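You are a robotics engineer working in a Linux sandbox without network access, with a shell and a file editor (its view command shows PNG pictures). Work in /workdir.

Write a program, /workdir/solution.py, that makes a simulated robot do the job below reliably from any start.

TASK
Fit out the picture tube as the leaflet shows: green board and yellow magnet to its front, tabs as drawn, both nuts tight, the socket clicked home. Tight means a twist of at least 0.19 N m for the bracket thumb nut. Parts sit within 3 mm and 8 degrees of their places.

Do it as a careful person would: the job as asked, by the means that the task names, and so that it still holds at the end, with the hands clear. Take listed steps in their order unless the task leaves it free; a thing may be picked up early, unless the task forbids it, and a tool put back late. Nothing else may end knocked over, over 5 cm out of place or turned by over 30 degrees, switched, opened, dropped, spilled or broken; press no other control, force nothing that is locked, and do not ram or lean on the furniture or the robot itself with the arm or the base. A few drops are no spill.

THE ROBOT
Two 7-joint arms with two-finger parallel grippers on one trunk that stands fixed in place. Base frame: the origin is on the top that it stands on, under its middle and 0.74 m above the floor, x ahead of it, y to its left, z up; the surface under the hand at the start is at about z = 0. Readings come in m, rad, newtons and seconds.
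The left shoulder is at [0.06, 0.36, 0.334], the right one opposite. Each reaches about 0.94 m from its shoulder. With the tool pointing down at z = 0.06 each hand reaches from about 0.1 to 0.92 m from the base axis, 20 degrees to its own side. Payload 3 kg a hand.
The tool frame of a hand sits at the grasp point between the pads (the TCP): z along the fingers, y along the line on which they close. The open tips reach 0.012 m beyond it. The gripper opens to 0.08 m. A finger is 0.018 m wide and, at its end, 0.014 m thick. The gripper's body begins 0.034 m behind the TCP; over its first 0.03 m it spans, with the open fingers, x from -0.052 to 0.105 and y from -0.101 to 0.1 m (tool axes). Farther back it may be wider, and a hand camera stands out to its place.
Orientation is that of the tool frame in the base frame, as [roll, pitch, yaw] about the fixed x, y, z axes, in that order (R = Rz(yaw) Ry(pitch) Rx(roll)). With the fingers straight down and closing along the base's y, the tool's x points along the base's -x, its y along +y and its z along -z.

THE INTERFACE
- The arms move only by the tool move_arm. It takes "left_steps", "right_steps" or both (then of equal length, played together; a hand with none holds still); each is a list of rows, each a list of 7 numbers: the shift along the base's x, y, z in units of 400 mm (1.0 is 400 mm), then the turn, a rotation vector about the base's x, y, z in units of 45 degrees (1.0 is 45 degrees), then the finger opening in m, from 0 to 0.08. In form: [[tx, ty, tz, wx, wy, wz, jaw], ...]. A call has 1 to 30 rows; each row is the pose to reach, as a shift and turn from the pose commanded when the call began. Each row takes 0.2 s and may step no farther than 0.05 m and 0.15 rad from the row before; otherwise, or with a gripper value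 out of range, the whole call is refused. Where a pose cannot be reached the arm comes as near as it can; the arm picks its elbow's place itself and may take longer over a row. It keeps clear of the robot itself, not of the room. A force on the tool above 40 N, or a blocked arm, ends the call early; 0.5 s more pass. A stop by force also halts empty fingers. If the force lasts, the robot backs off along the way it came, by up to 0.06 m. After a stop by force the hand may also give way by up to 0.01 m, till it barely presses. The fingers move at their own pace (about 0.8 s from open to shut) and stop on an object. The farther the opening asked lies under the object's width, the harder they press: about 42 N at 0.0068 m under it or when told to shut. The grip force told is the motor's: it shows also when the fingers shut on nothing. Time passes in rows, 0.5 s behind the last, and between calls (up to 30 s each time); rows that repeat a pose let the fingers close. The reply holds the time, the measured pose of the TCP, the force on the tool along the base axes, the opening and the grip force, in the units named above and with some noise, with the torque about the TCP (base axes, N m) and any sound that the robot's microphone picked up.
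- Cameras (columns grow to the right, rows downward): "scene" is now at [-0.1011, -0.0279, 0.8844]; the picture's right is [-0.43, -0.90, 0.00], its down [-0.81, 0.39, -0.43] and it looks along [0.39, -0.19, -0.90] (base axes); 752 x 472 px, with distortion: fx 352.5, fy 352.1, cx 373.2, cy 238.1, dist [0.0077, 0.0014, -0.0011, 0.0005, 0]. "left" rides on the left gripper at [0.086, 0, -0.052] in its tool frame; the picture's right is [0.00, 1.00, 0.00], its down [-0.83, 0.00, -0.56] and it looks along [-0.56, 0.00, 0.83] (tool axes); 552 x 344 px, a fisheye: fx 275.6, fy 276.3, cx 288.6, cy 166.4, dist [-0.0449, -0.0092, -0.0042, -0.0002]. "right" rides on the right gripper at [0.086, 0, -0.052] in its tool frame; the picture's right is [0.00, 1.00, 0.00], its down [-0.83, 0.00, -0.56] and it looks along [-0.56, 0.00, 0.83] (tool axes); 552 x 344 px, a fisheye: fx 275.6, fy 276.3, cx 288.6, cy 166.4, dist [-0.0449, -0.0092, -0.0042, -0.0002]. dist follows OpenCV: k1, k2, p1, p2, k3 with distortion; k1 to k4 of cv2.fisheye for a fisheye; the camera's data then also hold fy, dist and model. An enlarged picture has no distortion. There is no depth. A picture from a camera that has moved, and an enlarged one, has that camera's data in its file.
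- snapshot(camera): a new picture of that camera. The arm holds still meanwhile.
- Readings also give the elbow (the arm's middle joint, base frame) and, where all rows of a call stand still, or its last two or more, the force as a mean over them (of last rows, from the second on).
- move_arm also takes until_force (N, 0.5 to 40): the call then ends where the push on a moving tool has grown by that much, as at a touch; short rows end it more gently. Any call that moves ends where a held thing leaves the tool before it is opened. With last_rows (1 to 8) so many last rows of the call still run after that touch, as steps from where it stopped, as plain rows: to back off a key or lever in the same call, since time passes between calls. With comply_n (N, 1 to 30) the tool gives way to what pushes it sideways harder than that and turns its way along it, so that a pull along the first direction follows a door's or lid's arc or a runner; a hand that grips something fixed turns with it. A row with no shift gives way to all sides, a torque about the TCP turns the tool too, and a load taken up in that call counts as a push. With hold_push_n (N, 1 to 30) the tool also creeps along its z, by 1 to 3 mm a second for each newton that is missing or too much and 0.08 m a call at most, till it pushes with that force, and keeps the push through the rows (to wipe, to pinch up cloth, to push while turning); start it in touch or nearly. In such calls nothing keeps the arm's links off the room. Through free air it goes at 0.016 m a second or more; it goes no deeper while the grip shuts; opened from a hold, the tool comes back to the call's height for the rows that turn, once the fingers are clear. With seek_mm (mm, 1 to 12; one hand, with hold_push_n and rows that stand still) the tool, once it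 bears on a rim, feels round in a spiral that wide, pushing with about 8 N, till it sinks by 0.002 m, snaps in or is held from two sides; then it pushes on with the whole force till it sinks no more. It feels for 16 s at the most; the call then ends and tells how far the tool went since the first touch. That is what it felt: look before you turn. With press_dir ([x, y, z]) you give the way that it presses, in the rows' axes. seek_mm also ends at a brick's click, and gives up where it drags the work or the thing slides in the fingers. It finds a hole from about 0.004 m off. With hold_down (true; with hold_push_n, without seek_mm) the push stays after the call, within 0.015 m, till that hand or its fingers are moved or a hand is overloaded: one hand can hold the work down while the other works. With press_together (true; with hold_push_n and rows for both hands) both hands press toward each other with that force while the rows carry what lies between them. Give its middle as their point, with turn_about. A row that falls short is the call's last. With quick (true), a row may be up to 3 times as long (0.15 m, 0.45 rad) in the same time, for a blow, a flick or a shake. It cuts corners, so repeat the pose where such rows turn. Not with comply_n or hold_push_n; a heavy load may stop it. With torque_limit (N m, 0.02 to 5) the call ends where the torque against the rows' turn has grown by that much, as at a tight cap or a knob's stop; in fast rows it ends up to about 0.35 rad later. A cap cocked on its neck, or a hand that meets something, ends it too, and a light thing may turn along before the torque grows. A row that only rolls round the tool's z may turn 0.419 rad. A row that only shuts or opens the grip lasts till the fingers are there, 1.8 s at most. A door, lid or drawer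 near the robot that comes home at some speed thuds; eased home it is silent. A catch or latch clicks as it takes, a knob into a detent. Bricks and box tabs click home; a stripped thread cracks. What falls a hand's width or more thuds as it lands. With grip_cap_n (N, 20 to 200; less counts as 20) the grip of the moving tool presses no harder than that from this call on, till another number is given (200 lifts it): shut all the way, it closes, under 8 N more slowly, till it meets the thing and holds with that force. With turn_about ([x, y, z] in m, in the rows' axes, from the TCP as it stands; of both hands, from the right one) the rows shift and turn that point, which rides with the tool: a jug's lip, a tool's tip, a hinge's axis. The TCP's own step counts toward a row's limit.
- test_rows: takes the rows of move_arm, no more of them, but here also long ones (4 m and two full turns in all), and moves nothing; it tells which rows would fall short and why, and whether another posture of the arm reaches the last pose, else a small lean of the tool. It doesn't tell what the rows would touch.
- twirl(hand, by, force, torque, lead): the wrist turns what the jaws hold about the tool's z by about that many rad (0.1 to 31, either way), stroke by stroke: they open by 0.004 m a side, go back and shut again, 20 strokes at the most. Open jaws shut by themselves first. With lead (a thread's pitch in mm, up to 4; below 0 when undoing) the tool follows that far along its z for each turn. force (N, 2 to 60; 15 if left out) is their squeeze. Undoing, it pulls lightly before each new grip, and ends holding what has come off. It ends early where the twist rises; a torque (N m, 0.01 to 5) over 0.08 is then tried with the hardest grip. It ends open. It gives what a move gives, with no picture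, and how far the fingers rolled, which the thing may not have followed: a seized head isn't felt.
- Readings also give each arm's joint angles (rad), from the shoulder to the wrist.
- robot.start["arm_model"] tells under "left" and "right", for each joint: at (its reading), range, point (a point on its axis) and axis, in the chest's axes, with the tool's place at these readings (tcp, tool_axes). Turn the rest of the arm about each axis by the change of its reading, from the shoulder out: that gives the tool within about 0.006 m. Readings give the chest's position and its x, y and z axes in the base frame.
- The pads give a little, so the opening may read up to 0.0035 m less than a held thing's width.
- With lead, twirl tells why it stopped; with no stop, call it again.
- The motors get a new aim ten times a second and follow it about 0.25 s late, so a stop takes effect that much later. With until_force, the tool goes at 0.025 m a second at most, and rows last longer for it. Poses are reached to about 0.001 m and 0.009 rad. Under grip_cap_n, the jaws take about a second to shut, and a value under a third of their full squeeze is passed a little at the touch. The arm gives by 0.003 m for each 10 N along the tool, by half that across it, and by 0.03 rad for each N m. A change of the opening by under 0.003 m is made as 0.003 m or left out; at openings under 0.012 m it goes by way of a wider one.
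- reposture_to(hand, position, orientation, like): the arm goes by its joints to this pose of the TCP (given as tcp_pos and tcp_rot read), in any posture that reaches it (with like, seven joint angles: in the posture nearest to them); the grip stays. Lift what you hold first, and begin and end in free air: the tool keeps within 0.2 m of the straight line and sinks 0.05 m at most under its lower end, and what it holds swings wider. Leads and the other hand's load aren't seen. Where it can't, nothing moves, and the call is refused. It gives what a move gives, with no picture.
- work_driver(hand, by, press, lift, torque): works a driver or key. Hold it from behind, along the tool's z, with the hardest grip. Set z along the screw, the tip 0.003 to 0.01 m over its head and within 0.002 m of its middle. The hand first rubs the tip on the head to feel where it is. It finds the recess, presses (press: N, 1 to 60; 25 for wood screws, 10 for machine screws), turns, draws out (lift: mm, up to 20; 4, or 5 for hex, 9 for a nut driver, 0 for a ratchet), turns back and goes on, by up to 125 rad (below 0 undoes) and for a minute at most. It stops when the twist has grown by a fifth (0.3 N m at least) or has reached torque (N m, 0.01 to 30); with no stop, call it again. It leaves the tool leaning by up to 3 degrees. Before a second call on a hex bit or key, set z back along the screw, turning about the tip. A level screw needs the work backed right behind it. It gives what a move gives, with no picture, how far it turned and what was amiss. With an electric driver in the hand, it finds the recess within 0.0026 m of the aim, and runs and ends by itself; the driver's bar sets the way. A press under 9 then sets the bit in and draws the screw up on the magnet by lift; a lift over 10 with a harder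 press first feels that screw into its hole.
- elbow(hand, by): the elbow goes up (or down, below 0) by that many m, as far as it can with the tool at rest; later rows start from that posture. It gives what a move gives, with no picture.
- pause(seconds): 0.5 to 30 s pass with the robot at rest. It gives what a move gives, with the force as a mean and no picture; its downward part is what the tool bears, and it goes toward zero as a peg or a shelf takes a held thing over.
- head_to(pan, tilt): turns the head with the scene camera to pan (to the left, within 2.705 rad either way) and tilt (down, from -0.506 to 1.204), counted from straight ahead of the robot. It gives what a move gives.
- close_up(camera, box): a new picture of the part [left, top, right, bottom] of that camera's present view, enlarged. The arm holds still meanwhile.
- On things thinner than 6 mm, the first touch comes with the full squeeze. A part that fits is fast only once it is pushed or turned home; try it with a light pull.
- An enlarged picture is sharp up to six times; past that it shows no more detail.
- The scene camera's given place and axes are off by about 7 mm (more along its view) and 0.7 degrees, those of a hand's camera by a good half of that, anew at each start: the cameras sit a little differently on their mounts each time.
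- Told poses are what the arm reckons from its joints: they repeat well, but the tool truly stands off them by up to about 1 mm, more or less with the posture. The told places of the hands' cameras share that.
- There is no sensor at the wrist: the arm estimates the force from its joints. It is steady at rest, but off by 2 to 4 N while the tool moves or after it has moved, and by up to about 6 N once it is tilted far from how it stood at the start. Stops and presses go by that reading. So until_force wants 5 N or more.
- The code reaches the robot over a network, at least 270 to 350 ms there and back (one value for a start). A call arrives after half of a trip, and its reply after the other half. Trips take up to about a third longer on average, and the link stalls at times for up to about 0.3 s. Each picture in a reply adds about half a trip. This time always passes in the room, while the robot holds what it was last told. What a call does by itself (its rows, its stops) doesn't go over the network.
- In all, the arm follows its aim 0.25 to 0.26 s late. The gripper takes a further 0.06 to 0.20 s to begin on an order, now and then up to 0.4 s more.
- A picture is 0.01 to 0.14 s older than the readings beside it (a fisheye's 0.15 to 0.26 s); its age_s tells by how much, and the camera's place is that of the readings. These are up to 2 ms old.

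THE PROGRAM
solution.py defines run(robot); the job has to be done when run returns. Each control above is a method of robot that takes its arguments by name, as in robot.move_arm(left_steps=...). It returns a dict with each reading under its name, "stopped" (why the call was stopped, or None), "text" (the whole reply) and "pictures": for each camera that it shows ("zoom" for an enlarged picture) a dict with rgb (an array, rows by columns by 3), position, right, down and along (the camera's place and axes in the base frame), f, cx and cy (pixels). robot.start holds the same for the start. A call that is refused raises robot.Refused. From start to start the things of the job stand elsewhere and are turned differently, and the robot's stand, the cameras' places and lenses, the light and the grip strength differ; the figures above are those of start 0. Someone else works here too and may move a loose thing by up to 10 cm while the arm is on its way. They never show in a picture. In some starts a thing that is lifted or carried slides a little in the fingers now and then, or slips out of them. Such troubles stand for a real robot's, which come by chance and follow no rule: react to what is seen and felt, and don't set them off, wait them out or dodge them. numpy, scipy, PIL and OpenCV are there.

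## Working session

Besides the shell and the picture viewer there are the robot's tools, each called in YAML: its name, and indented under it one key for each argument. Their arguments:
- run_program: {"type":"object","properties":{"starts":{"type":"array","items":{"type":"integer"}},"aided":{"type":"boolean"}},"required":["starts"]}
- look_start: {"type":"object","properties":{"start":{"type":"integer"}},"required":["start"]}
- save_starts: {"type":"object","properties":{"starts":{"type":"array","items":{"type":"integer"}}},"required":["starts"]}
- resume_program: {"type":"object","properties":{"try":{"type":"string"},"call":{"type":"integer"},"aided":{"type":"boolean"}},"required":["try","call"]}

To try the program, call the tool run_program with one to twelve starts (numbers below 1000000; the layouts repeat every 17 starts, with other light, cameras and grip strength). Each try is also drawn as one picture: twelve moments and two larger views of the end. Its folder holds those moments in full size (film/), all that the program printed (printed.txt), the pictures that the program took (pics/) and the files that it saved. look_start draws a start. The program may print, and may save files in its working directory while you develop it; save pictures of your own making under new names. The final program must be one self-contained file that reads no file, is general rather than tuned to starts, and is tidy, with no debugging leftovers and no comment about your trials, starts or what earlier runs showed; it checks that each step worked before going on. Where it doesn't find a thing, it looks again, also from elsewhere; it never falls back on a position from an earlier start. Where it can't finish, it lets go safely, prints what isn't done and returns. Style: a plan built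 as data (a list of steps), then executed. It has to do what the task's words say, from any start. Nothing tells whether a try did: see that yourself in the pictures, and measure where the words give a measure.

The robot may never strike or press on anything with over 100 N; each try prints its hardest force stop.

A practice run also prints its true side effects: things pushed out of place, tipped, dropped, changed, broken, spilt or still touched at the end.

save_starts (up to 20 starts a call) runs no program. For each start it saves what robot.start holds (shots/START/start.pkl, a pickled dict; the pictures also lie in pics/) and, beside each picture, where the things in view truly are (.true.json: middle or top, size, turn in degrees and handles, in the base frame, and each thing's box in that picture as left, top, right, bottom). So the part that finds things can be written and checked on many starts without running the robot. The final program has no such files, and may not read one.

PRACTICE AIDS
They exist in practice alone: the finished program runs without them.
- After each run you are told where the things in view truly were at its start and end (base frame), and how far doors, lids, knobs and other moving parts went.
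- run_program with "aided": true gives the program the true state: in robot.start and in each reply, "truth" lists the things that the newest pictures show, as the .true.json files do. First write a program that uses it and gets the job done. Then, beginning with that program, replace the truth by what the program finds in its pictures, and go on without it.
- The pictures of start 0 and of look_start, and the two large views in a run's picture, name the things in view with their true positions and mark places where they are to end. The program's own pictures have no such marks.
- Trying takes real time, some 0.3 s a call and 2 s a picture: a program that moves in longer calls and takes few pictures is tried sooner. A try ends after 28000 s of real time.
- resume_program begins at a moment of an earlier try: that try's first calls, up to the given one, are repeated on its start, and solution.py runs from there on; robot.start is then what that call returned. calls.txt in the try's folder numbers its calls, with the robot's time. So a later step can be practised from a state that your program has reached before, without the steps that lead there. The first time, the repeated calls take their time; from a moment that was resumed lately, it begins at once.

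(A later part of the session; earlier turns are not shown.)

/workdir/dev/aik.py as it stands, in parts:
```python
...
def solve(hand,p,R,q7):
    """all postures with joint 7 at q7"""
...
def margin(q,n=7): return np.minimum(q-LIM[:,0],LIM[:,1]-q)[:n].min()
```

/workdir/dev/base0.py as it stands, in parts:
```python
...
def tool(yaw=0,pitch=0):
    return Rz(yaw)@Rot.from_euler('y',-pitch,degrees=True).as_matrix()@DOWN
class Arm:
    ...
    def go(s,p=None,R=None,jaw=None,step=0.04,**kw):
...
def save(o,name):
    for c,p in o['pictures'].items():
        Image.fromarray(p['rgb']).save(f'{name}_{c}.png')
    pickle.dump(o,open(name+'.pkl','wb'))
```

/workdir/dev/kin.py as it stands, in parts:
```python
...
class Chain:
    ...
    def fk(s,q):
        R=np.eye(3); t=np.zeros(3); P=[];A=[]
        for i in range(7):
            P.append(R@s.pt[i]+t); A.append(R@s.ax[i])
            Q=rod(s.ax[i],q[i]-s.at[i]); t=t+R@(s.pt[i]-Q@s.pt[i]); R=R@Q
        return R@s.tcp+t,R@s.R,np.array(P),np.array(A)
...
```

```bash
cd /workdir; cat >> dev/base0.py <<'EOF'
def project(c,P):
    v=np.atleast_2d(P)-c['position']; x,y,z=v@c['right'],v@c['down'],v@c['along']
    if c.get('model')=='fisheye':
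        r=np.hypot(x,y)+1e-12; t=np.arctan2(r,z); k=c['dist']
        d=t*(1+k[0]*t**2+k[1]*t**4+k[2]*t**6+k[3]*t**8)/r
        return np.c_[c['cx']+c['f']*x*d,c['cy']+c['fy']*y*d]
    return np.c_[c['cx']+c['f']*x/z,c['cy']+c.get('fy',c['f'])*y/z]
def zoom(robot,cam,c,P,half,name):
    u=project(c,P)[0]; h=c['f']*half/np.linalg.norm(np.array(P)-c['position'])
    o=robot.close_up(camera=cam,box=[float(x) for x in (u[0]-h,u[1]-h,u[0]+h,u[1]+h)]); save(o,name); print(name,o['text']); return o
def snap(robot,cam,name):
    o=robot.snapshot(camera=cam); save(o,name); return o['pictures'][cam]
EOF
cat dev/base0.py > solution.py; cat >> solution.py <<'EOF'
def run(robot):
    R=Arm(robot,'right'); L=Arm(robot,'left')
    print([ (t['name'],t['centre'],t['yaw']) for t in robot.start['truth']][:3])
    R.go([0.35,-0.65,0.35])
    L.go([0.35,0.0,0.3],tool(-90))
    L.go([0.257,-0.12,0.18],tool(-90,30))
    c=snap(robot,'left','a')
    zoom(robot,'left',c,[0.257,-0.25,0.09],0.1,'a0')
    zoom(robot,'left',c,[0.257,-0.25,0.16],0.02,'a1')
    zoom(robot,'left',c,[0.257,-0.25,0.06],0.03,'a2')
    zoom(robot,'left',c,[0.257,-0.182,0.115],0.02,'a3')
    L.go([0.257,-0.2,0.25],tool(-90,0))
    L.go([0.257,-0.27,0.23],tool(-90,-30))
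    c=snap(robot,'left','b')
    zoom(robot,'left',c,[0.257,-0.25,0.09],0.1,'b0')
    zoom(robot,'left',c,[0.257,-0.25,0.165],0.02,'b1')
    zoom(robot,'left',c,[0.257,-0.182,0.115],0.02,'b2')
    zoom(robot,'left',c,[0.378,-0.471,0.01],0.025,'b3')
    L.go([0.257,-0.25,0.22],tool(-45,0))
    c=snap(robot,'left','c')
    zoom(robot,'left',c,[0.257,-0.25,0.09],0.1,'c0')
    zoom(robot,'left',c,[0.257,-0.25,0.165],0.02,'c1')
    zoom(robot,'left',c,[0.257,-0.182,0.115],0.02,'c2')
    zoom(robot,'left',c,[0.257,-0.318,0.115],0.02,'c3')
    c=snap(robot,'scene','s')
    zoom(robot,'scene',c,[0.257,-0.25,0.22],0.15,'s0')
EOF
```

```text
(no output)
```

run_program:
  starts: [1]
  aided: true

```text
start 1: the program crashed; ended at 24 s after 18 calls; force stops 0; side effects: none; picture: runs/004_start1/film.png
truly, at the start (base frame, m): rubber cushion ring middle [0.097, -0.021, 0.004], turned -6.0 degrees; deflection yoke middle [0.066, -0.154, 0.016], turned -62.0 degrees; yoke bracket middle [0.271, -0.389, 0.017], turned -8.0 degrees; red centring ring middle [0.344, -0.07, 0.004], turned 168.0 degrees; blue centring ring middle [0.155, -0.15, 0.004], turned -177.0 degrees; focus magnet middle [0.214, -0.097, 0.007], turned -96.0 degrees; ion trap middle [0.288, 0.028, 0.005], turned -23.0 degrees; bracket thumb nut middle [0.179, -0.461, 0.007], turned -74.0 degrees; bracket thumb nut middle [0.286, -0.461, 0.007], turned -102.0 degrees; neck socket middle [0.378, -0.471, 0.009], turned -89.0 degrees; bracket rest middle [0.271, -0.389, 0.007], turned -98.0 degrees; picture tube middle [0.257, -0.25, 0.086], turned -90.0 degrees; tall glass tube middle [0.229, -0.548, 0.053], turned -90.0 degrees; picture tube leaflet middle [0.55, -0.211, 0.133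], turned -101.0 degrees; yellow coil can middle [0.177, -0.548, 0.037], turned -90.0 degrees; black metal tube middle [0.229, -0.598, 0.036], turned -90.0 degrees
truly, at the end (base frame, m): rubber cushion ring middle [0.097, -0.021, 0.004], turned -6.0 degrees; deflection yoke middle [0.066, -0.154, 0.016], turned -62.0 degrees; yoke bracket middle [0.271, -0.389, 0.017], turned -8.0 degrees; red centring ring middle [0.344, -0.07, 0.004], turned 168.0 degrees; blue centring ring middle [0.155, -0.15, 0.004], turned -177.0 degrees; focus magnet middle [0.214, -0.097, 0.007], turned -96.0 degrees; ion trap middle [0.288, 0.028, 0.005], turned -23.0 degrees; bracket thumb nut middle [0.179, -0.461, 0.007], turned -74.0 degrees; bracket thumb nut middle [0.286, -0.461, 0.007], turned -102.0 degrees; neck socket middle [0.378, -0.471, 0.009], turned -89.0 degrees; picture tube middle [0.257, -0.25, 0.086], turned -90.0 degrees; bracket rest middle [0.271, -0.389, 0.007], turned -98.0 degrees; picture tube leaflet middle [0.55, -0.211, 0.133], turned -101.0 degrees; chassis leaflet middle [0.414, -0.815, 0.133], turned -90.0 degrees; tall glass tube middle [0.229, -0.548, 0.053], turned -90.0 degrees; black metal tube middle [0.229, -0.598, 0.036], turned -90.0 degrees
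[('rubber cushion ring', [0.097, -0.021, 0.004], -6.0), ('deflection yoke', [0.066, -0.154, 0.016], -62.0), ('yoke bracket', [0.271, -0.389, 0.017], -8.0)]
right go [ 0.35 -0.65  0.35] [0.3499, -0.6504, 0.3505] [3.14, 0.0, -3.141] None []
left go [0.35 0.   0.3 ] [0.3498, 0.0, 0.3001] [3.14, 0.004, 1.566] None []
left go [ 0.257 -0.12   0.18 ] [0.2573, -0.12, 0.1803] [3.138, 0.522, 1.567] None []
a0 2.11 times; it has an f, cx and cy of its own
a1 7.47 times; it has an f, cx and cy of its own
a2 7.47 times; it has an f, cx and cy of its own
a3 7.47 times; it has an f, cx and cy of its own
left go [ 0.257 -0.2    0.25 ] [0.2569, -0.2, 0.2495] [-3.141, -0.004, 1.565] None []
left go [ 0.257 -0.27   0.23 ] [0.2564, -0.2695, 0.2293] [3.14, -0.522, 1.569] None []
b0 1.90 times; it has an f, cx and cy of its own
b1 7.47 times; it has an f, cx and cy of its own
b2 7.47 times; it has an f, cx and cy of its own
b3 7.47 times; it has an f, cx and cy of its own
left go [ 0.257 -0.25   0.22 ] [0.2563, -0.2501, 0.2201] [-3.138, -0.002, 2.358] None []
Traceback (most recent call last):
  File "solution.py", line 59, in run
    zoom(robot,'left',c,[0.257,-0.25,0.09],0.1,'c0')
    ~~~~^^^^^^^^^^^^^^^^^^^^^^^^^^^^^^^^^^^^^^^^^^^^
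  File "solution.py", line 36, in zoom
    o=robot.close_up(camera=cam,box=[float(x) for x in (u[0]-h,u[1]-h,u[0]+h,u[1]+h)]); save(o,name); print(name,o['text']); return o
Refused: -11.763922474240502 is not a number from 0 to 344
```

```bash
cd /workdir; cat > dev/mont.py <<'EOF'
import sys
from PIL import Image, ImageDraw
def mont(files,out='/workdir/pics/a.png',cols=4,size=552,rot=0):
    n=len(files); rows=(n+cols-1)//cols
    W=Image.new('RGB',(size*min(cols,n),size*rows))
    for i,f in enumerate(files):
        im=Image.open(f).convert('RGB').rotate(rot); k=size/max(im.size); im=im.resize((int(im.size[0]*k),int(im.size[1]*k)),Image.LANCZOS)
        ImageDraw.Draw(im).text((3,3),'/'.join(f.split('/')[-2:])[-40:],fill=(255,255,0))
        W.paste(im,((i%cols)*size,(i//cols)*size))
    W.save(out)
if __name__=='__main__':
    mont(sys.argv[4:],cols=int(sys.argv[1]),size=int(sys.argv[2]),rot=int(sys.argv[3]))
EOF
cd runs/004_start1; python3 ../../dev/mont.py 4 500 180 a?_zoom.png b?_zoom.png
```

```text
(no output)
```

View /workdir/pics/a.png

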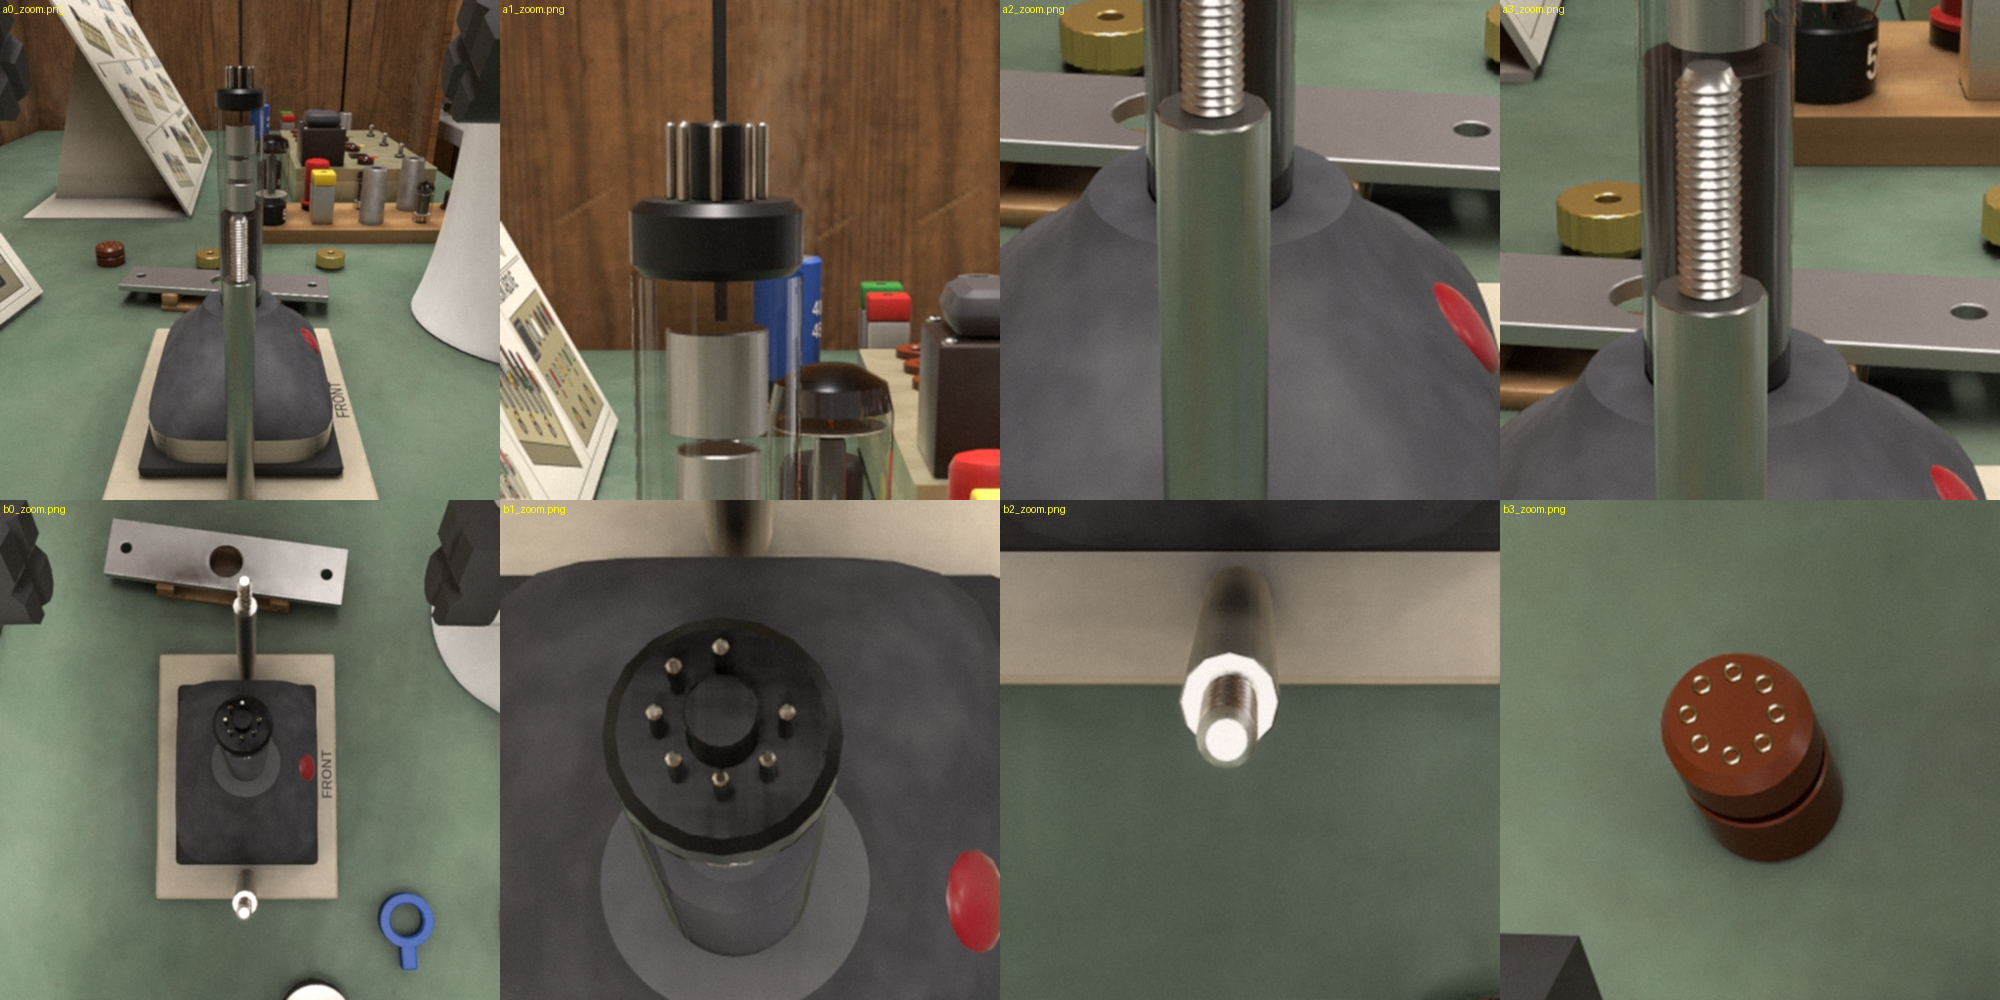

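```bash
cd /workdir; python3 - <<'EOF'
s=open('dev/base0.py').read()
s=s.replace("    o=robot.close_up(camera=cam,box=[float(x) for x in (u[0]-h,u[1]-h,u[0]+h,u[1]+h)])","    H,W=c['rgb'].shape[:2]; h=min(h,H/2); u=np.clip(u,[h,h],[W-h,H-h])\n    o=robot.close_up(camera=cam,box=[float(x) for x in (u[0]-h,u[1]-h,u[0]+h,u[1]+h)])")
open('dev/base0.py','w').write(s)
EOF
cat dev/base0.py > solution.py; cat >> solution.py <<'EOF'
def run(robot):
    R=Arm(robot,'right'); L=Arm(robot,'left')
    P=dict(cush=(0.097,-0.021,0.004),yoke=(0.066,-0.154,0.016),brk=(0.271,-0.389,0.017),red=(0.344,-0.07,0.004),blue=(0.155,-0.15,0.004),mag=(0.214,-0.097,0.007),ion=(0.288,0.028,0.005),nut=(0.286,-0.461,0.007),sock=(0.378,-0.471,0.009))
    c=snap(robot,'scene','s')
    zoom(robot,'scene',c,[0.257,-0.25,0.25],0.12,'s0')
    zoom(robot,'scene',c,[0.55,-0.25,0.07],0.1,'s1')
    L.go([0.25,-0.10,0.24],tool(-90,0))
    L.go([0.15,-0.12,0.15],tool(-90,-34))
    c=snap(robot,'left','d')
    for n in ['yoke','blue','mag','cush']: zoom(robot,'left',c,P[n],0.035,'d_'+n)
    L.go([0.3,-0.04,0.15],tool(-90,-34))
    c=snap(robot,'left','e')
    for n in ['red','ion','mag']: zoom(robot,'left',c,P[n],0.035,'e_'+n)
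    L.go([0.33,0.03,0.15],tool(-120,20))
    L.go([0.33,0.03,0.07],tool(-120,25))
    c=snap(robot,'left','f')
    for n in ['red','ion','mag','blue','yoke','sock']: zoom(robot,'left',c,P[n],0.035,'f_'+n)
    L.go([0.33,0.03,0.15],tool(-120,20))
    L.go([0.15,-0.03,0.15],tool(-120,20))
    L.go([0.15,-0.03,0.07],tool(-120,25))
    c=snap(robot,'left','g')
    for n in ['blue','yoke']: zoom(robot,'left',c,P[n],0.035,'g_'+n)
    L.go([0.15,-0.03,0.25],tool(-90,20))
    R.go([0.33,-0.5,0.3],tool(0,-34))
    R.go([0.33,-0.48,0.15],tool(0,-34))
    c=snap(robot,'right','h')
    for n in ['nut','sock']: zoom(robot,'right',c,P[n],0.02,'h_'+n)
    zoom(robot,'right',c,P['brk'],0.09,'h_brk')
    R.go([0.33,-0.60,0.3],tool(0,-10))
    R.go([0.36,-0.58,0.22],tool(90,15))
    c=snap(robot,'right','i')
    for n in ['nut','sock']: zoom(robot,'right',c,P[n],0.02,'i_'+n)
    zoom(robot,'right',c,P['brk'],0.09,'i_brk')
    zoom(robot,'right',c,[0.257,-0.25,0.09],0.1,'i_tube')
EOF
cat runs/004_start1/calls.txt | tail -3
```

```text
15 20.1 s close_up
16 22.8 s move_arm
17 23.1 s snapshot
```

resume_program:
  try: "004_start1"
  call: 16
  aided: true

```text
start 1: the program ran to its end; ended at 72 s after 44 calls; force stops 0; side effects: none; picture: runs/005_start1/film.png
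truly, at the start (base frame, m): rubber cushion ring middle [0.097, -0.021, 0.004], turned -6.0 degrees; deflection yoke middle [0.066, -0.154, 0.016], turned -62.0 degrees; yoke bracket middle [0.271, -0.389, 0.017], turned -8.0 degrees; red centring ring middle [0.344, -0.07, 0.004], turned 168.0 degrees; blue centring ring middle [0.155, -0.15, 0.004], turned -177.0 degrees; focus magnet middle [0.214, -0.097, 0.007], turned -96.0 degrees; ion trap middle [0.288, 0.028, 0.005], turned -23.0 degrees; bracket thumb nut middle [0.179, -0.461, 0.007], turned -74.0 degrees; bracket thumb nut middle [0.286, -0.461, 0.007], turned -102.0 degrees; neck socket middle [0.378, -0.471, 0.009], turned -89.0 degrees; bracket rest middle [0.271, -0.389, 0.007], turned -98.0 degrees; picture tube middle [0.257, -0.25, 0.086], turned -90.0 degrees; tall glass tube middle [0.229, -0.548, 0.053], turned -90.0 degrees; picture tube leaflet middle [0.55, -0.211, 0.133], turned -101.0 degrees; yellow coil can middle [0.177, -0.548, 0.037], turned -90.0 degrees; black metal tube middle [0.229, -0.598, 0.036], turned -90.0 degrees
truly, at the end (base frame, m): rubber cushion ring middle [0.097, -0.021, 0.004], turned -6.0 degrees; deflection yoke middle [0.066, -0.154, 0.016], turned -62.0 degrees; yoke bracket middle [0.271, -0.389, 0.017], turned -8.0 degrees; red centring ring middle [0.344, -0.07, 0.004], turned 168.0 degrees; blue centring ring middle [0.155, -0.15, 0.004], turned -177.0 degrees; focus magnet middle [0.214, -0.097, 0.007], turned -96.0 degrees; ion trap middle [0.288, 0.028, 0.005], turned -23.0 degrees; bracket thumb nut middle [0.179, -0.461, 0.007], turned -74.0 degrees; bracket thumb nut middle [0.286, -0.461, 0.007], turned -102.0 degrees; neck socket middle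 [0.378, -0.471, 0.009], turned -89.0 degrees; tall glass tube middle [0.229, -0.548, 0.053], turned -90.0 degrees; black metal tube middle [0.229, -0.598, 0.036], turned -90.0 degrees; yellow coil can middle [0.177, -0.548, 0.037], turned -90.0 degrees; red metal tube middle [0.177, -0.598, 0.036], turned -90.0 degrees; chassis leaflet middle [0.414, -0.815, 0.133], turned -90.0 degrees; tube shield middle [0.125, -0.548, 0.043], turned -90.0 degrees
s0 4.23 times; it has an f, cx and cy of its own
s1 7.13 times; it has an f, cx and cy of its own
left go [ 0.25 -0.1   0.24] [0.2506, -0.0996, 0.2402] [3.136, 0.003, 1.568] None []
left go [ 0.15 -0.12  0.15] [0.1744, -0.1155, 0.171] [3.14, -0.458, 1.564] None []
d_yoke 5.90 times; it has an f, cx and cy of its own
d_blue 7.12 times; it has an f, cx and cy of its own
d_mag 6.94 times; it has an f, cx and cy of its own
d_cush 6.03 times; it has an f, cx and cy of its own
left go [ 0.3  -0.04  0.15] [0.3241, -0.0354, 0.1707] [-3.14, -0.45, 1.562] None []
e_red 7.13 times; it has an f, cx and cy of its own
e_ion 6.69 times; it has an f, cx and cy of its own
e_mag 6.16 times; it has an f, cx and cy of its own
left go [0.33 0.03 0.15] [0.3536, 0.0347, 0.171] [3.135, 0.487, 1.046] None []
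left go [0.33 0.03 0.07] [0.3535, 0.035, 0.0908] [3.132, 0.574, 1.04] None []
f_red 5.82 times; it has an f, cx and cy of its own
f_ion 3.98 times; it has an f, cx and cy of its own
f_mag 7.47 times; it has an f, cx and cy of its own
f_blue 7.47 times; it has an f, cx and cy of its own
f_yoke 7.47 times; it has an f, cx and cy of its own
f_sock 7.47 times; it has an f, cx and cy of its own
left go [0.33 0.03 0.15] [0.3531, 0.0348, 0.1708] [3.136, 0.483, 1.047] None []
left go [ 0.15 -0.03  0.15] [0.1732, -0.0246, 0.1712] [3.136, 0.483, 1.047] None []
left go [ 0.15 -0.03  0.07] [0.1732, -0.0254, 0.0911] [3.137, 0.576, 1.045] None []
g_blue 6.38 times; it has an f, cx and cy of its own
g_yoke 7.47 times; it has an f, cx and cy of its own
left go [ 0.15 -0.03  0.25] [0.1733, -0.025, 0.2708] [3.138, 0.487, 1.571] None []
right go [ 0.33 -0.5   0.3 ] [0.3299, -0.4997, 0.2996] [-3.136, -0.592, 3.14] None []
right go [ 0.33 -0.48  0.15] [0.3301, -0.48, 0.1494] [-3.14, -0.595, 3.14] None []
h_nut 7.47 times; it has an f, cx and cy of its own
h_sock 7.47 times; it has an f, cx and cy of its own
h_brk 1.80 times; it has an f, cx and cy of its own
right go [ 0.33 -0.6   0.3 ] [0.33, -0.5999, 0.3001] [3.141, -0.178, 3.138] None []
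right go [ 0.36 -0.58  0.22] [0.3602, -0.5805, 0.2197] [-3.14, 0.256, -1.574] None []
i_nut 7.47 times; it has an f, cx and cy of its own
i_sock 7.47 times; it has an f, cx and cy of its own
i_brk 3.72 times; it has an f, cx and cy of its own
i_tube 3.46 times; it has an f, cx and cy of its own
```

```bash
cd /workdir/runs/005_start1; python3 ../../dev/mont.py 6 360 180 [defghi]_*_zoom.png s?_zoom.png; python3 ../../dev/mont.py 6 360 180 [defghi]_*_zoom.png s?_zoom.png
```

```text
(no output)
```

View /workdir/pics/a.png

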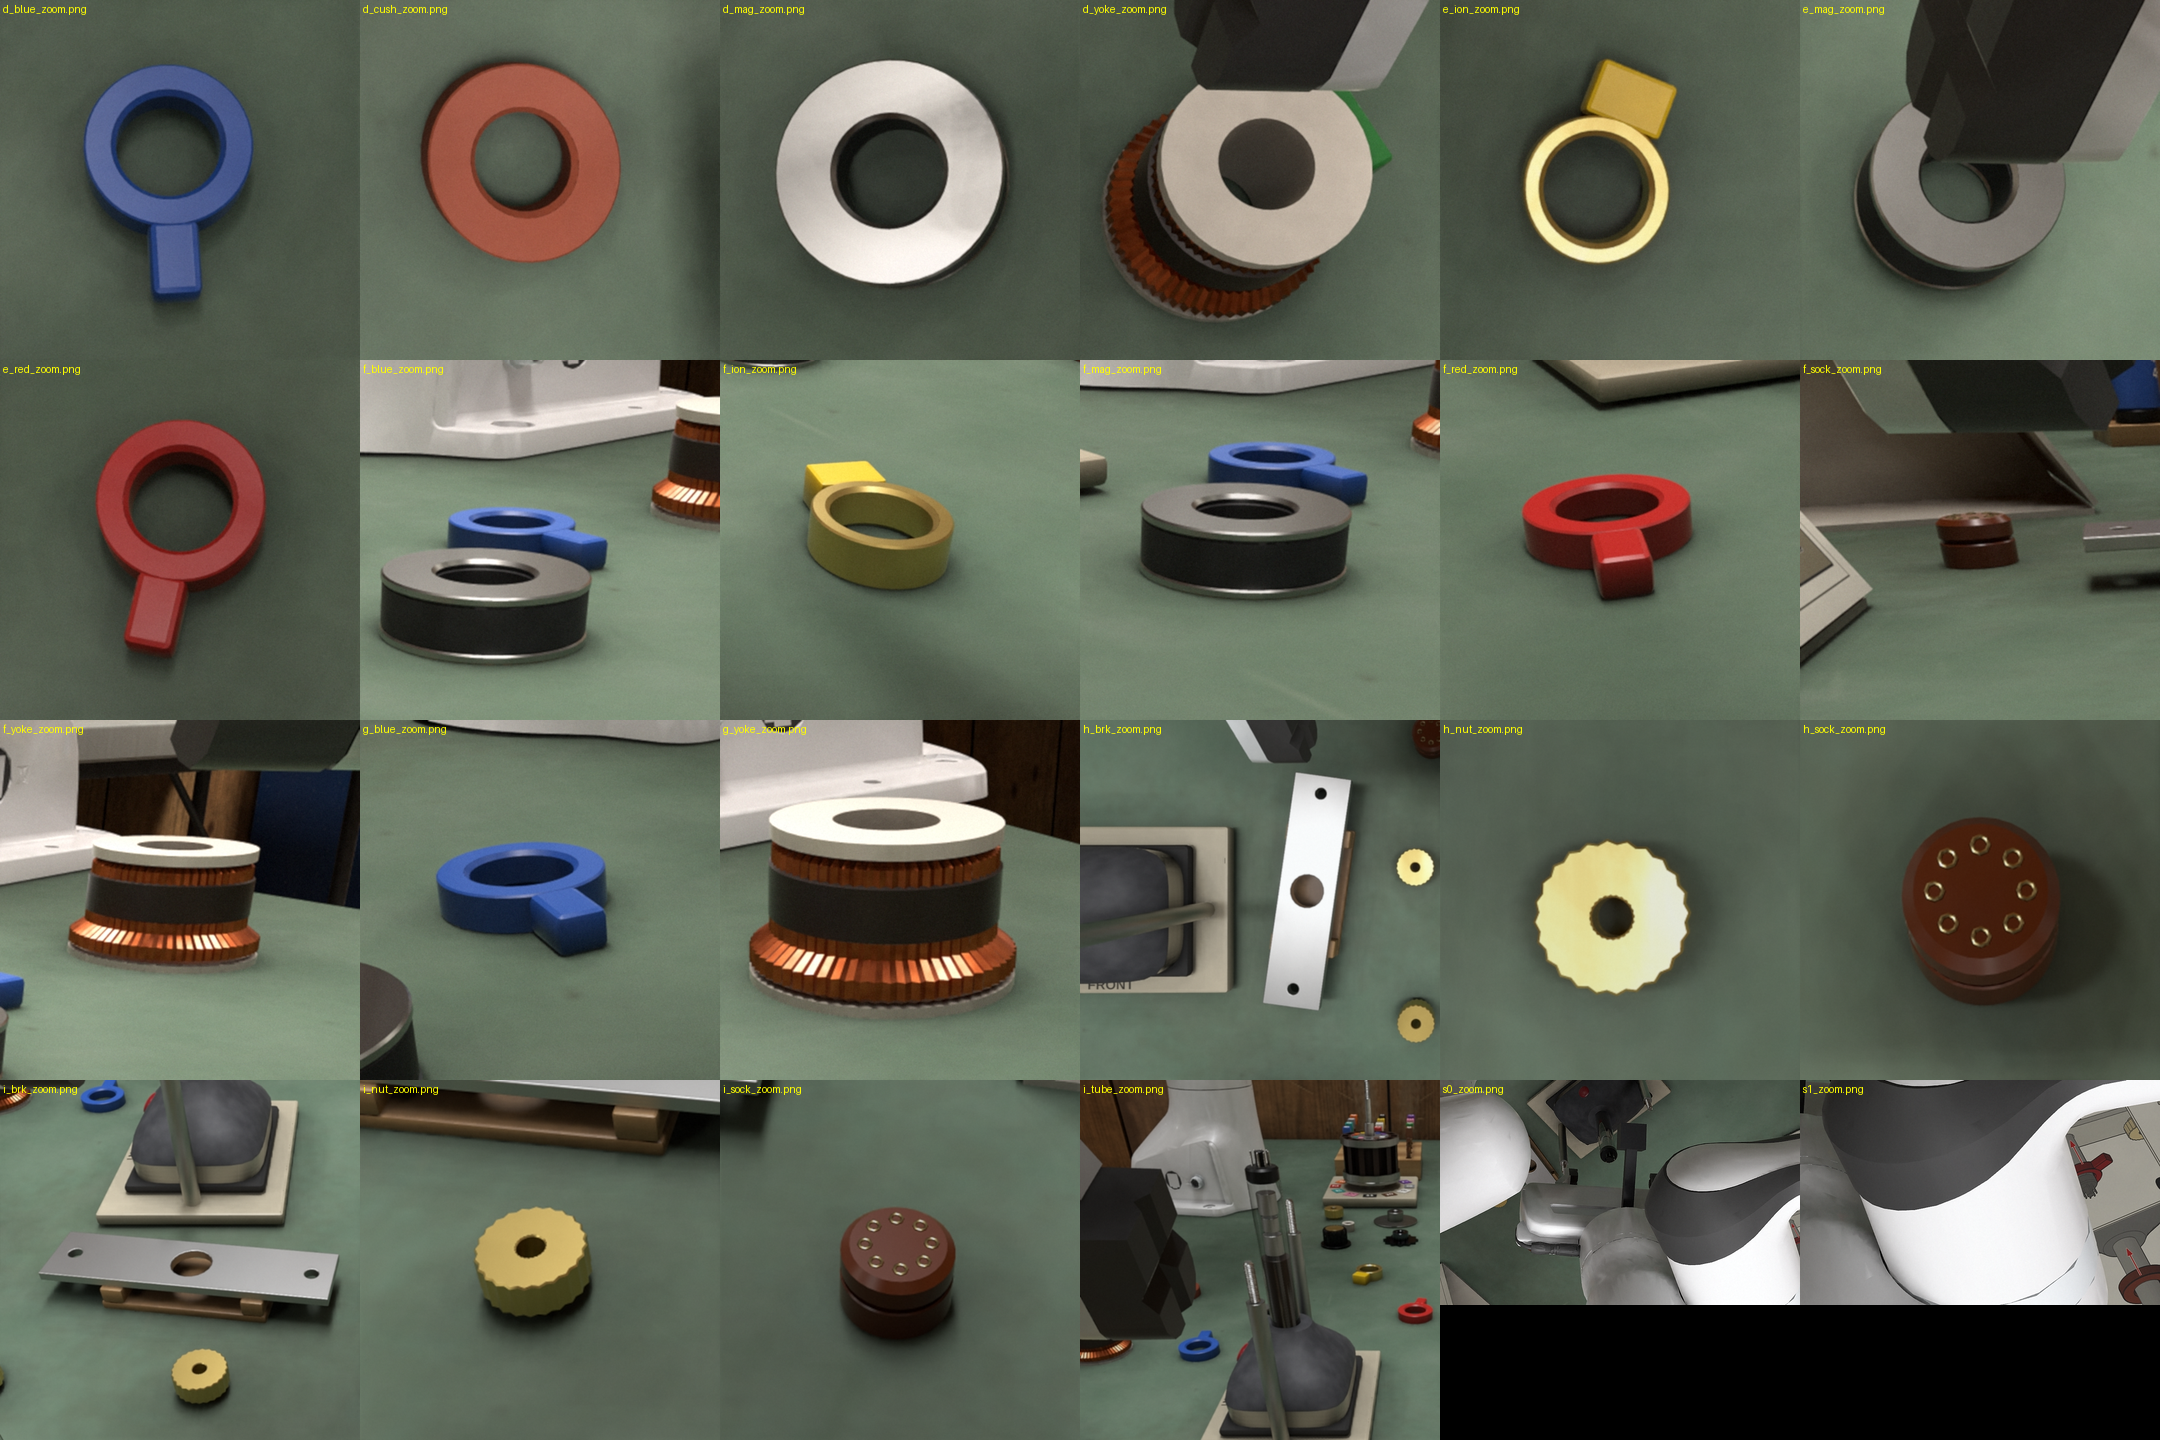

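```bash
cd /workdir; cat > dev/rect.py <<'EOF'
import numpy as np, pickle, cv2
exec(open('/workdir/dev/base0.py').read())
def load(f):
    o=pickle.load(open(f,'rb')); return list(o['pictures'].values())[0]
def rect(c,org,ex,ey,half,n=540,grid=0.005):
    g=(np.arange(n)-(n-1)/2)*2*half/n
    X,Y=np.meshgrid(g,g)
    P=np.array(org)+X.reshape(-1,1)*np.array(ex)+Y.reshape(-1,1)*np.array(ey)
    u=project(c,P).astype(np.float32).reshape(n,n,2)
    im=cv2.remap(c['rgb'],u[...,0],u[...,1],cv2.INTER_LINEAR).copy()
    if grid:
        o=im.copy()
        for k in range(-int(half/grid),int(half/grid)+1):
            i=int(round(k*grid*n/2/half+(n-1)/2))
            col=(255,255,0) if k==0 else (0,255,255)
            cv2.line(o,(i,0),(i,n),col,1); cv2.line(o,(0,i),(n,i),col,1)
        im=cv2.addWeighted(im,0.75,o,0.25,0)
    return im
def tile(ims,cols,out='/workdir/pics/a.png'):
    h=max(i.shape[0] for i in ims); w=max(i.shape[1] for i in ims); rows=(len(ims)+cols-1)//cols
    W=np.zeros((rows*h,cols*w,3),np.uint8)
    for k,i in enumerate(ims):
        if i.ndim==2: i=np.dstack([i]*3)
        W[k//cols*h:k//cols*h+i.shape[0],k%cols*w:k%cols*w+i.shape[1]]=i
    Image.fromarray(W).save(out)
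EOF
cat > dev/t3.py <<'EOF'
from rect import *
d='/workdir/runs/005_start1/'; e='/workdir/runs/004_start1/'
X=(1,0,0);Y=(0,-1,0);Z=(0,0,-1)
ims=[]
for n,p,h in [('d_blue',(0.155,-0.15,0.008),.03),('d_cush',(0.097,-0.021,0.008),.03),('d_mag',(0.214,-0.097,0.014),.03),('d_yoke',(0.066,-0.154,0.032),.03),('e_ion',(0.288,0.028,0.01),.03),('h_nut',(0.286,-0.461,0.014),.015),('h_sock',(0.378,-0.471,0.018),.015),('h_brk',(0.271,-0.389,0.019),.09)]:
    ims.append(rect(load(d+n+'.pkl'),p,X,Y,h,n=500 if 0 else 540))
ims.append(rect(load(e+'a1.pkl'),(0.26,-0.25,0.16),X,Z,0.015))
ims.append(rect(load(e+'a3.pkl'),(0.26,-0.185,0.11),X,Z,0.015))
ims.append(rect(load(e+'a0.pkl'),(0.26,-0.25,0.09),X,Z,0.09,grid=0.01))
ims.append(rect(load(e+'b1.pkl'),(0.26,-0.25,0.172),X,Y,0.015))
tile(ims,4)
EOF
cd dev; python3 t3.py
```

```text
(no output)
```

View /workdir/pics/a.png

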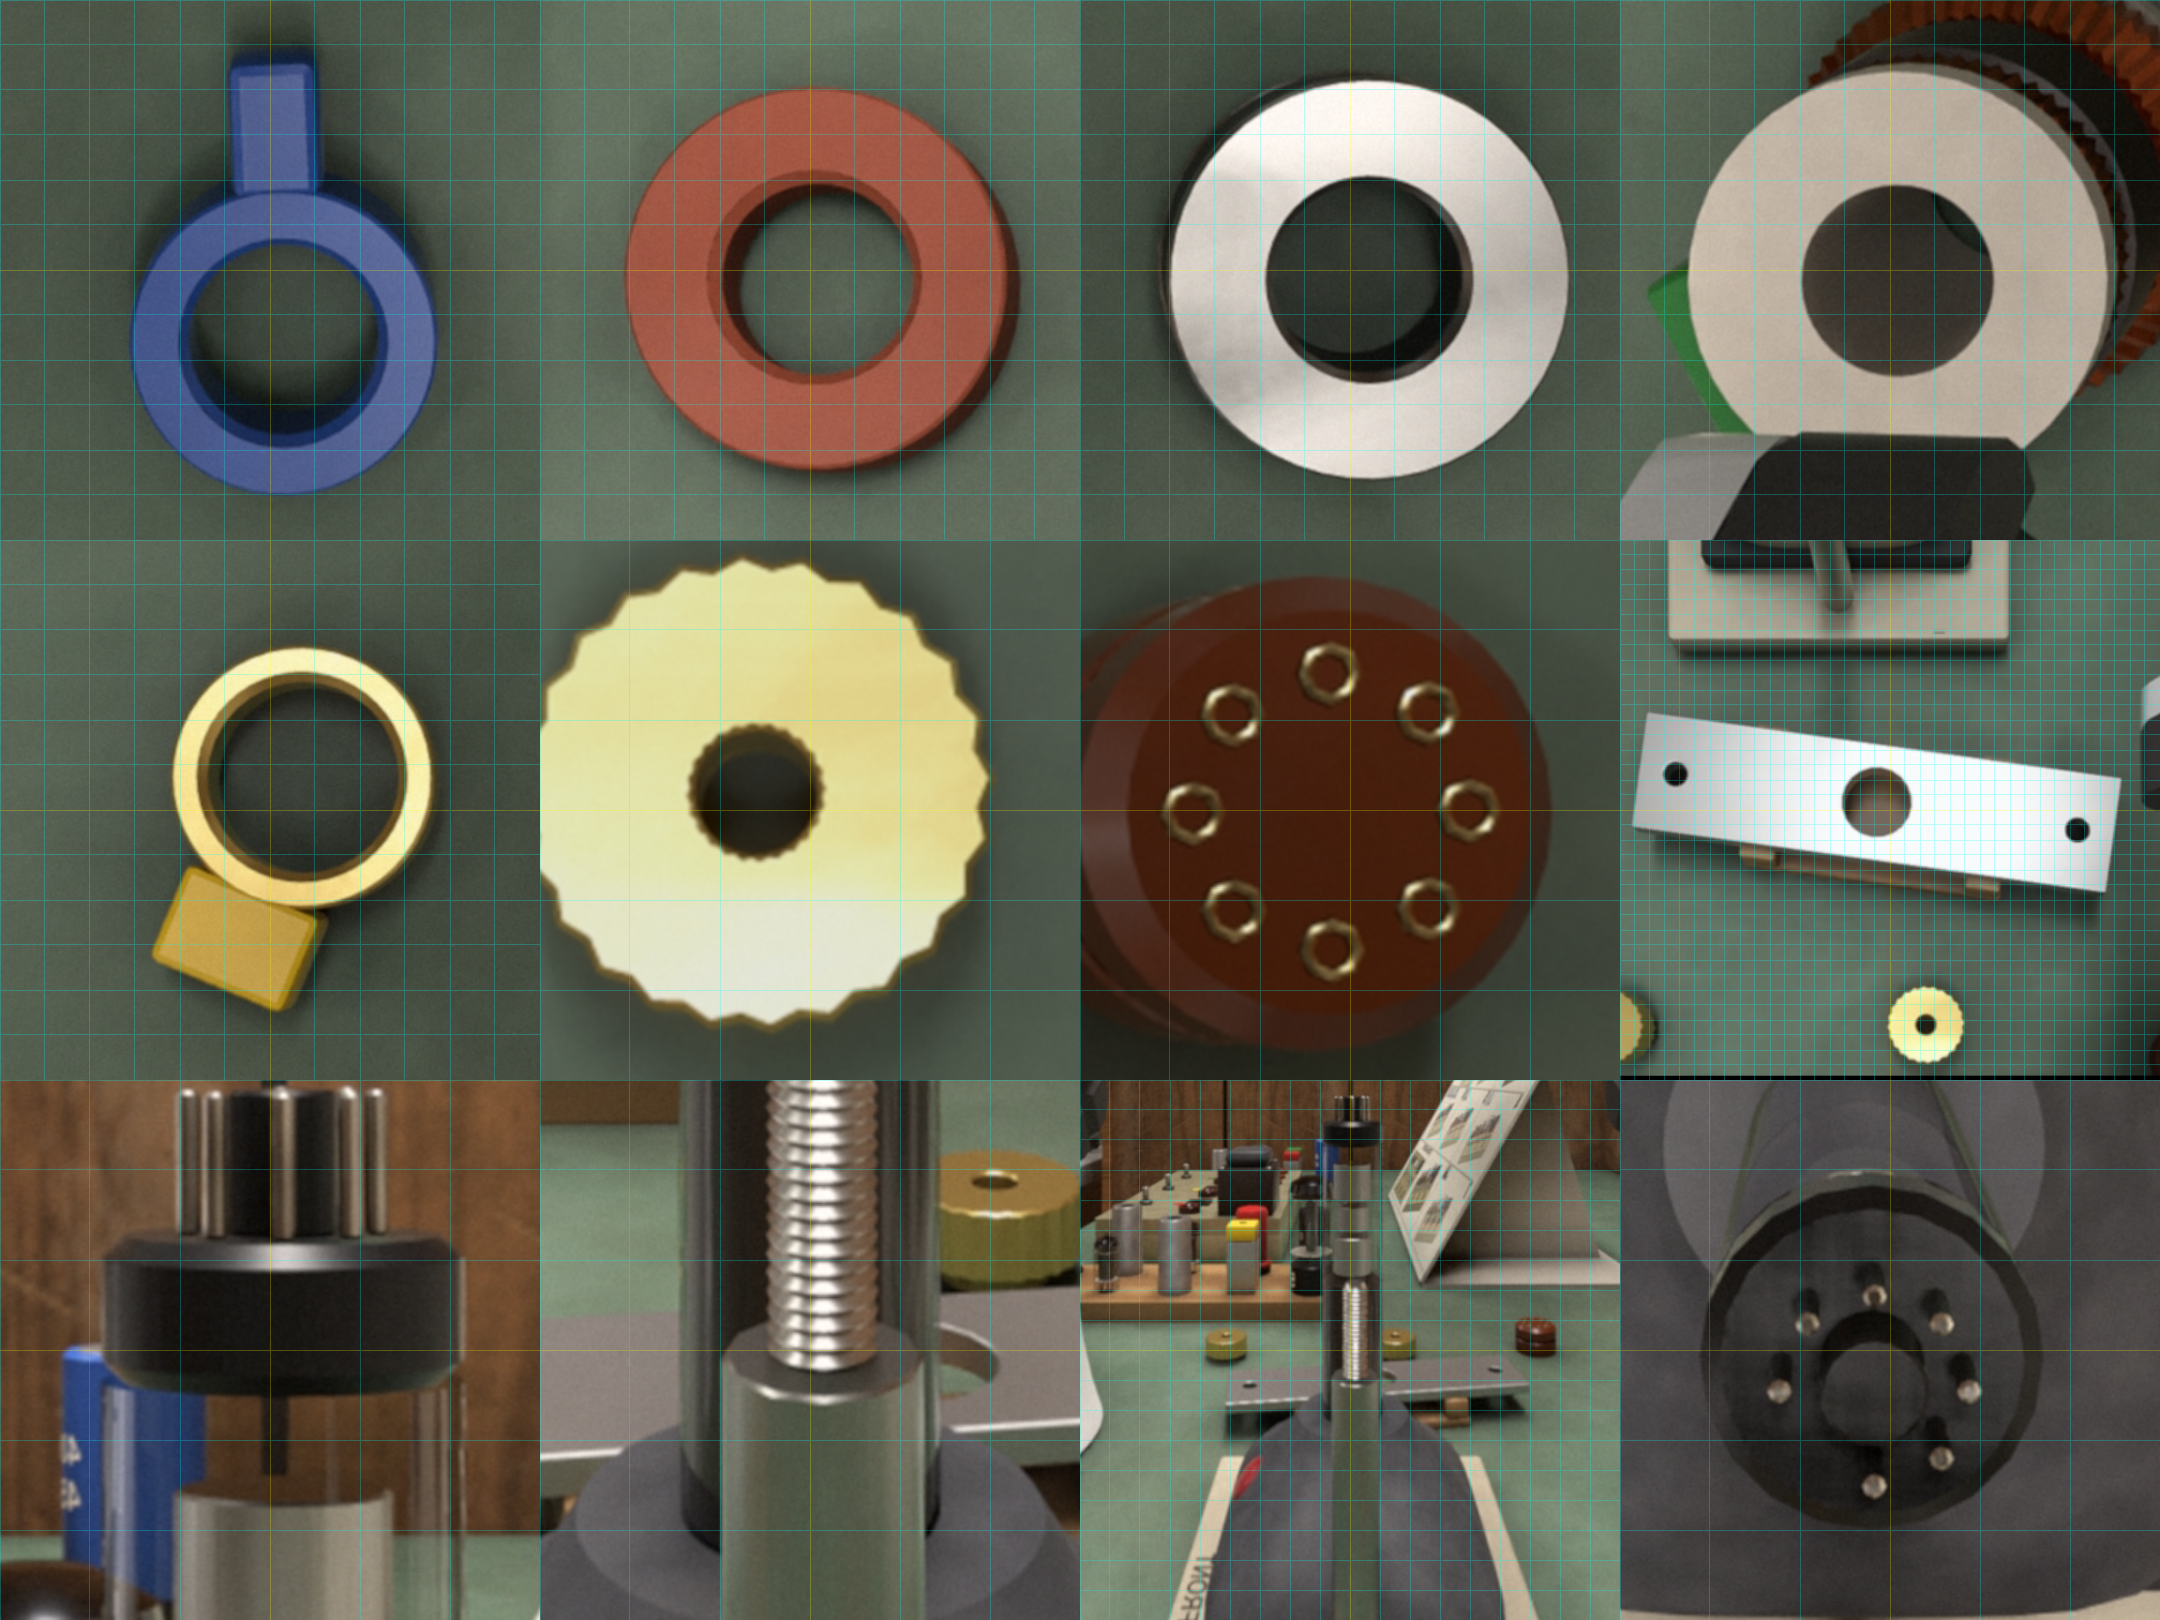

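```bash
cd /workdir; cat > dev/t4.py <<'EOF'
from aik import *
np.set_printoptions(precision=2,suppress=True,linewidth=200)
def best(p,R,sel):
    b=None
    for q7 in np.arange(-3.6,2.05,0.02):
        for q in solve('right',np.array(p),R,q7):
            if sel(q) and (b is None or margin(q)>margin(b)): b=q
    return b
for p,yaw,pit in [((0.30,-0.55,0.16),180,0),((0.30,-0.55,0.16),0,0),((0.26,-0.416,0.15),90,0),((0.26,-0.416,0.15),0,0),((0.153,-0.421,0.012),147,0),((0.26,-0.35,0.2),0,-25)]:
    for sel in (lambda q:q[4]>1.8,lambda q:q[4]<-1.8,lambda q:abs(q[4])<1.8):
        q=best(p,tool(yaw,pit),sel)
        if q is not None: print(p,yaw,pit,q,round(margin(q),3))
EOF
cd dev; python3 t4.py
```

```text
(0.3, -0.55, 0.16) 180 0 [-1.61  0.17  1.03  2.47  2.88 -0.6  -0.38] -0.026
(0.3, -0.55, 0.16) 180 0 [ 0.27  0.17 -1.03  2.47 -2.88 -0.6  -0.96] -0.026
(0.3, -0.55, 0.16) 180 0 [ 1.3   1.56 -1.7   2.88  1.44  1.59  1.56] 0.157
(0.3, -0.55, 0.16) 0 0 [-1.62  0.17  1.03  2.47  2.88 -0.6  -3.52] -0.026
(0.3, -0.55, 0.16) 0 0 [ 0.44  0.23 -1.23  2.48 -2.76 -0.62  2.04] -0.044
(0.3, -0.55, 0.16) 0 0 [ 1.3   1.54 -1.7   2.88  1.44  1.58 -1.58] 0.157
(0.26, -0.416, 0.15) 90 0 [-2.39  0.22  2.26  2.8   2.79 -0.51  1.76] 0.064
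(0.26, -0.416, 0.15) 90 0 [ 1.85  0.22 -2.26  2.8  -2.79 -0.51  0.84] 0.064
(0.26, -0.416, 0.15) 90 0 [ 2.15  1.78 -1.63  3.2   1.5   1.77 -2.62] -0.165
(0.26, -0.416, 0.15) 0 0 [-2.4   0.22  2.26  2.8   2.79 -0.51 -2.96] 0.064
(0.26, -0.416, 0.15) 0 0 [ 1.55  0.38 -2.05  2.84 -2.5  -0.58  2.04] -0.006
(0.26, -0.416, 0.15) 0 0 [-2.7   1.74  1.65  3.2  -1.48  1.73  0.5 ] -0.166
(0.153, -0.421, 0.012) 147 0 [-0.11  0.31 -0.18  3.01  2.83  0.18  0.6 ] 0.03
(0.153, -0.421, 0.012) 147 0 [-1.06  0.31  0.18  3.01 -2.83  0.18 -0.62] 0.029
(0.153, -0.421, 0.012) 147 0 [-0.31  0.69 -0.27  3.33 -0.22 -0.87 -2.94] -0.295
(0.26, -0.35, 0.2) 0 -25 [-0.38  0.08  0.42  2.55  3.13 -0.95 -3.08] -0.379
(0.26, -0.35, 0.2) 0 -25 [-0.19  0.08  0.23  2.55 -3.14 -0.95 -3.1 ] -0.379
(0.26, -0.35, 0.2) 0 -25 [ 2.04  1.54 -1.87  2.88  0.93  1.9  -0.92] 0.156
```

```bash
cd /workdir; cat dev/base0.py dev/kin.py > solution.py; sed -n '/^LIM/,/^if __name__/p;/^def solve/,$p' dev/aik.py | grep -v '^if __name__' >> solution.py; cat >> solution.py <<'EOF'
np.set_printoptions(precision=3,suppress=True,linewidth=200)
def best(p,R,sel):
    b=None
    for q7 in np.arange(-3.6,2.05,0.02):
        for q in solve('right',np.array(p),R,q7):
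            if sel(q) and (b is None or margin(q)>margin(b)): b=q
    return b
def run(robot):
    R=Arm(robot,'right'); L=Arm(robot,'left'); C=Chain(robot.start,'right')
    def hop(q):
        p,Q,_,_=C.fk(q); t=time.time()
        try: o=robot.reposture_to(hand='right',position=[float(x) for x in p],orientation=[float(x) for x in Rot.from_matrix(Q).as_euler('xyz')],like=[float(x) for x in q])
        except robot.Refused as e: print('refused',q,e); return
        print('hop',o['time_s'],round(time.time()-t,2),'q',q,'dq',np.array(o['right_joint angles'])-q,'dp',1000*(o['right_tcp_pos']-p),o['stopped'],[l for l in o['text'].split('\n') if not l.startswith(('left','right_','chest','head','time'))])
        R.p=p; R.R=Q; return o
    def show(o): print('   ',o['time_s'],np.array(o['right_joint angles']),o['right_contact_force'],[l for l in o['text'].split('\n') if not l.startswith(('left','right_','chest','head','time'))])
    L.go([0.40,-0.12,0.34],tool(-120,30))
    c=snap(robot,'left','g0'); zoom(robot,'left',c,R.p+[0,0,0.06],0.14,'g1');  zoom(robot,'left',c,R.p+[0,-0.04,0.0],0.02,'g2')
    q=np.array(robot.start['right_joint angles'])
    hop(q+[0.02,0,0,0,0,0,0]); hop(q+[0,0,0,0,0,0,1.57])
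    c=snap(robot,'left','g3'); zoom(robot,'left',c,R.p+[0,0,0.06],0.14,'g4');  zoom(robot,'left',c,R.p+[0,0,0.0],0.06,'g5')
    L.go([0.35,0.2,0.35],tool(-60,0))
    hop(q+[-0.5,0,0.5,0,0.4,0,0])
    hop(q+[-0.5,0.3,0,-0.2,0,0,0])
    qf=best((0.27,-0.52,0.17),tool(90,0)@np.eye(3),lambda q:q[4]<-1.8 and q[1]<0); print(qf)
    qf=best((0.27,-0.52,0.15),tool(90,0)@np.eye(3),lambda q:q[4]<-1.8 and q[1]<0); print(qf)
    q0=q+[-0.5,0.3,0,-0.2,0,0,0]
    for t in np.linspace(0,1,6): print(C.fk(q0+t*(qf-q0))[0],C.fk(q0+t*(qf-q0))[1][:,2])
    hop(qf)
    snap(robot,'scene','s')
    show(R.go(R.p+[0,0,-0.02])); show(R.go(R.p+[0,0,-0.02])); show(R.go(R.p+[0,0,-0.04]));show(R.go(R.p+[-0.04,0,0])); show(R.go(R.p+[-0.04,0,0]))
    show(R.go(R=tool(120))); show(R.go(R=tool(150)))
    show(robot.twirl(hand='right',by=3.0,lead=1.0))
    print(robot.test_rows(right_steps=[[-0.1,0.1,0,0,0,0,0.08],[-0.1,0.2,-0.1,0,0,0,0.08]])['text'])
EOF
```

```text
(no output)
```

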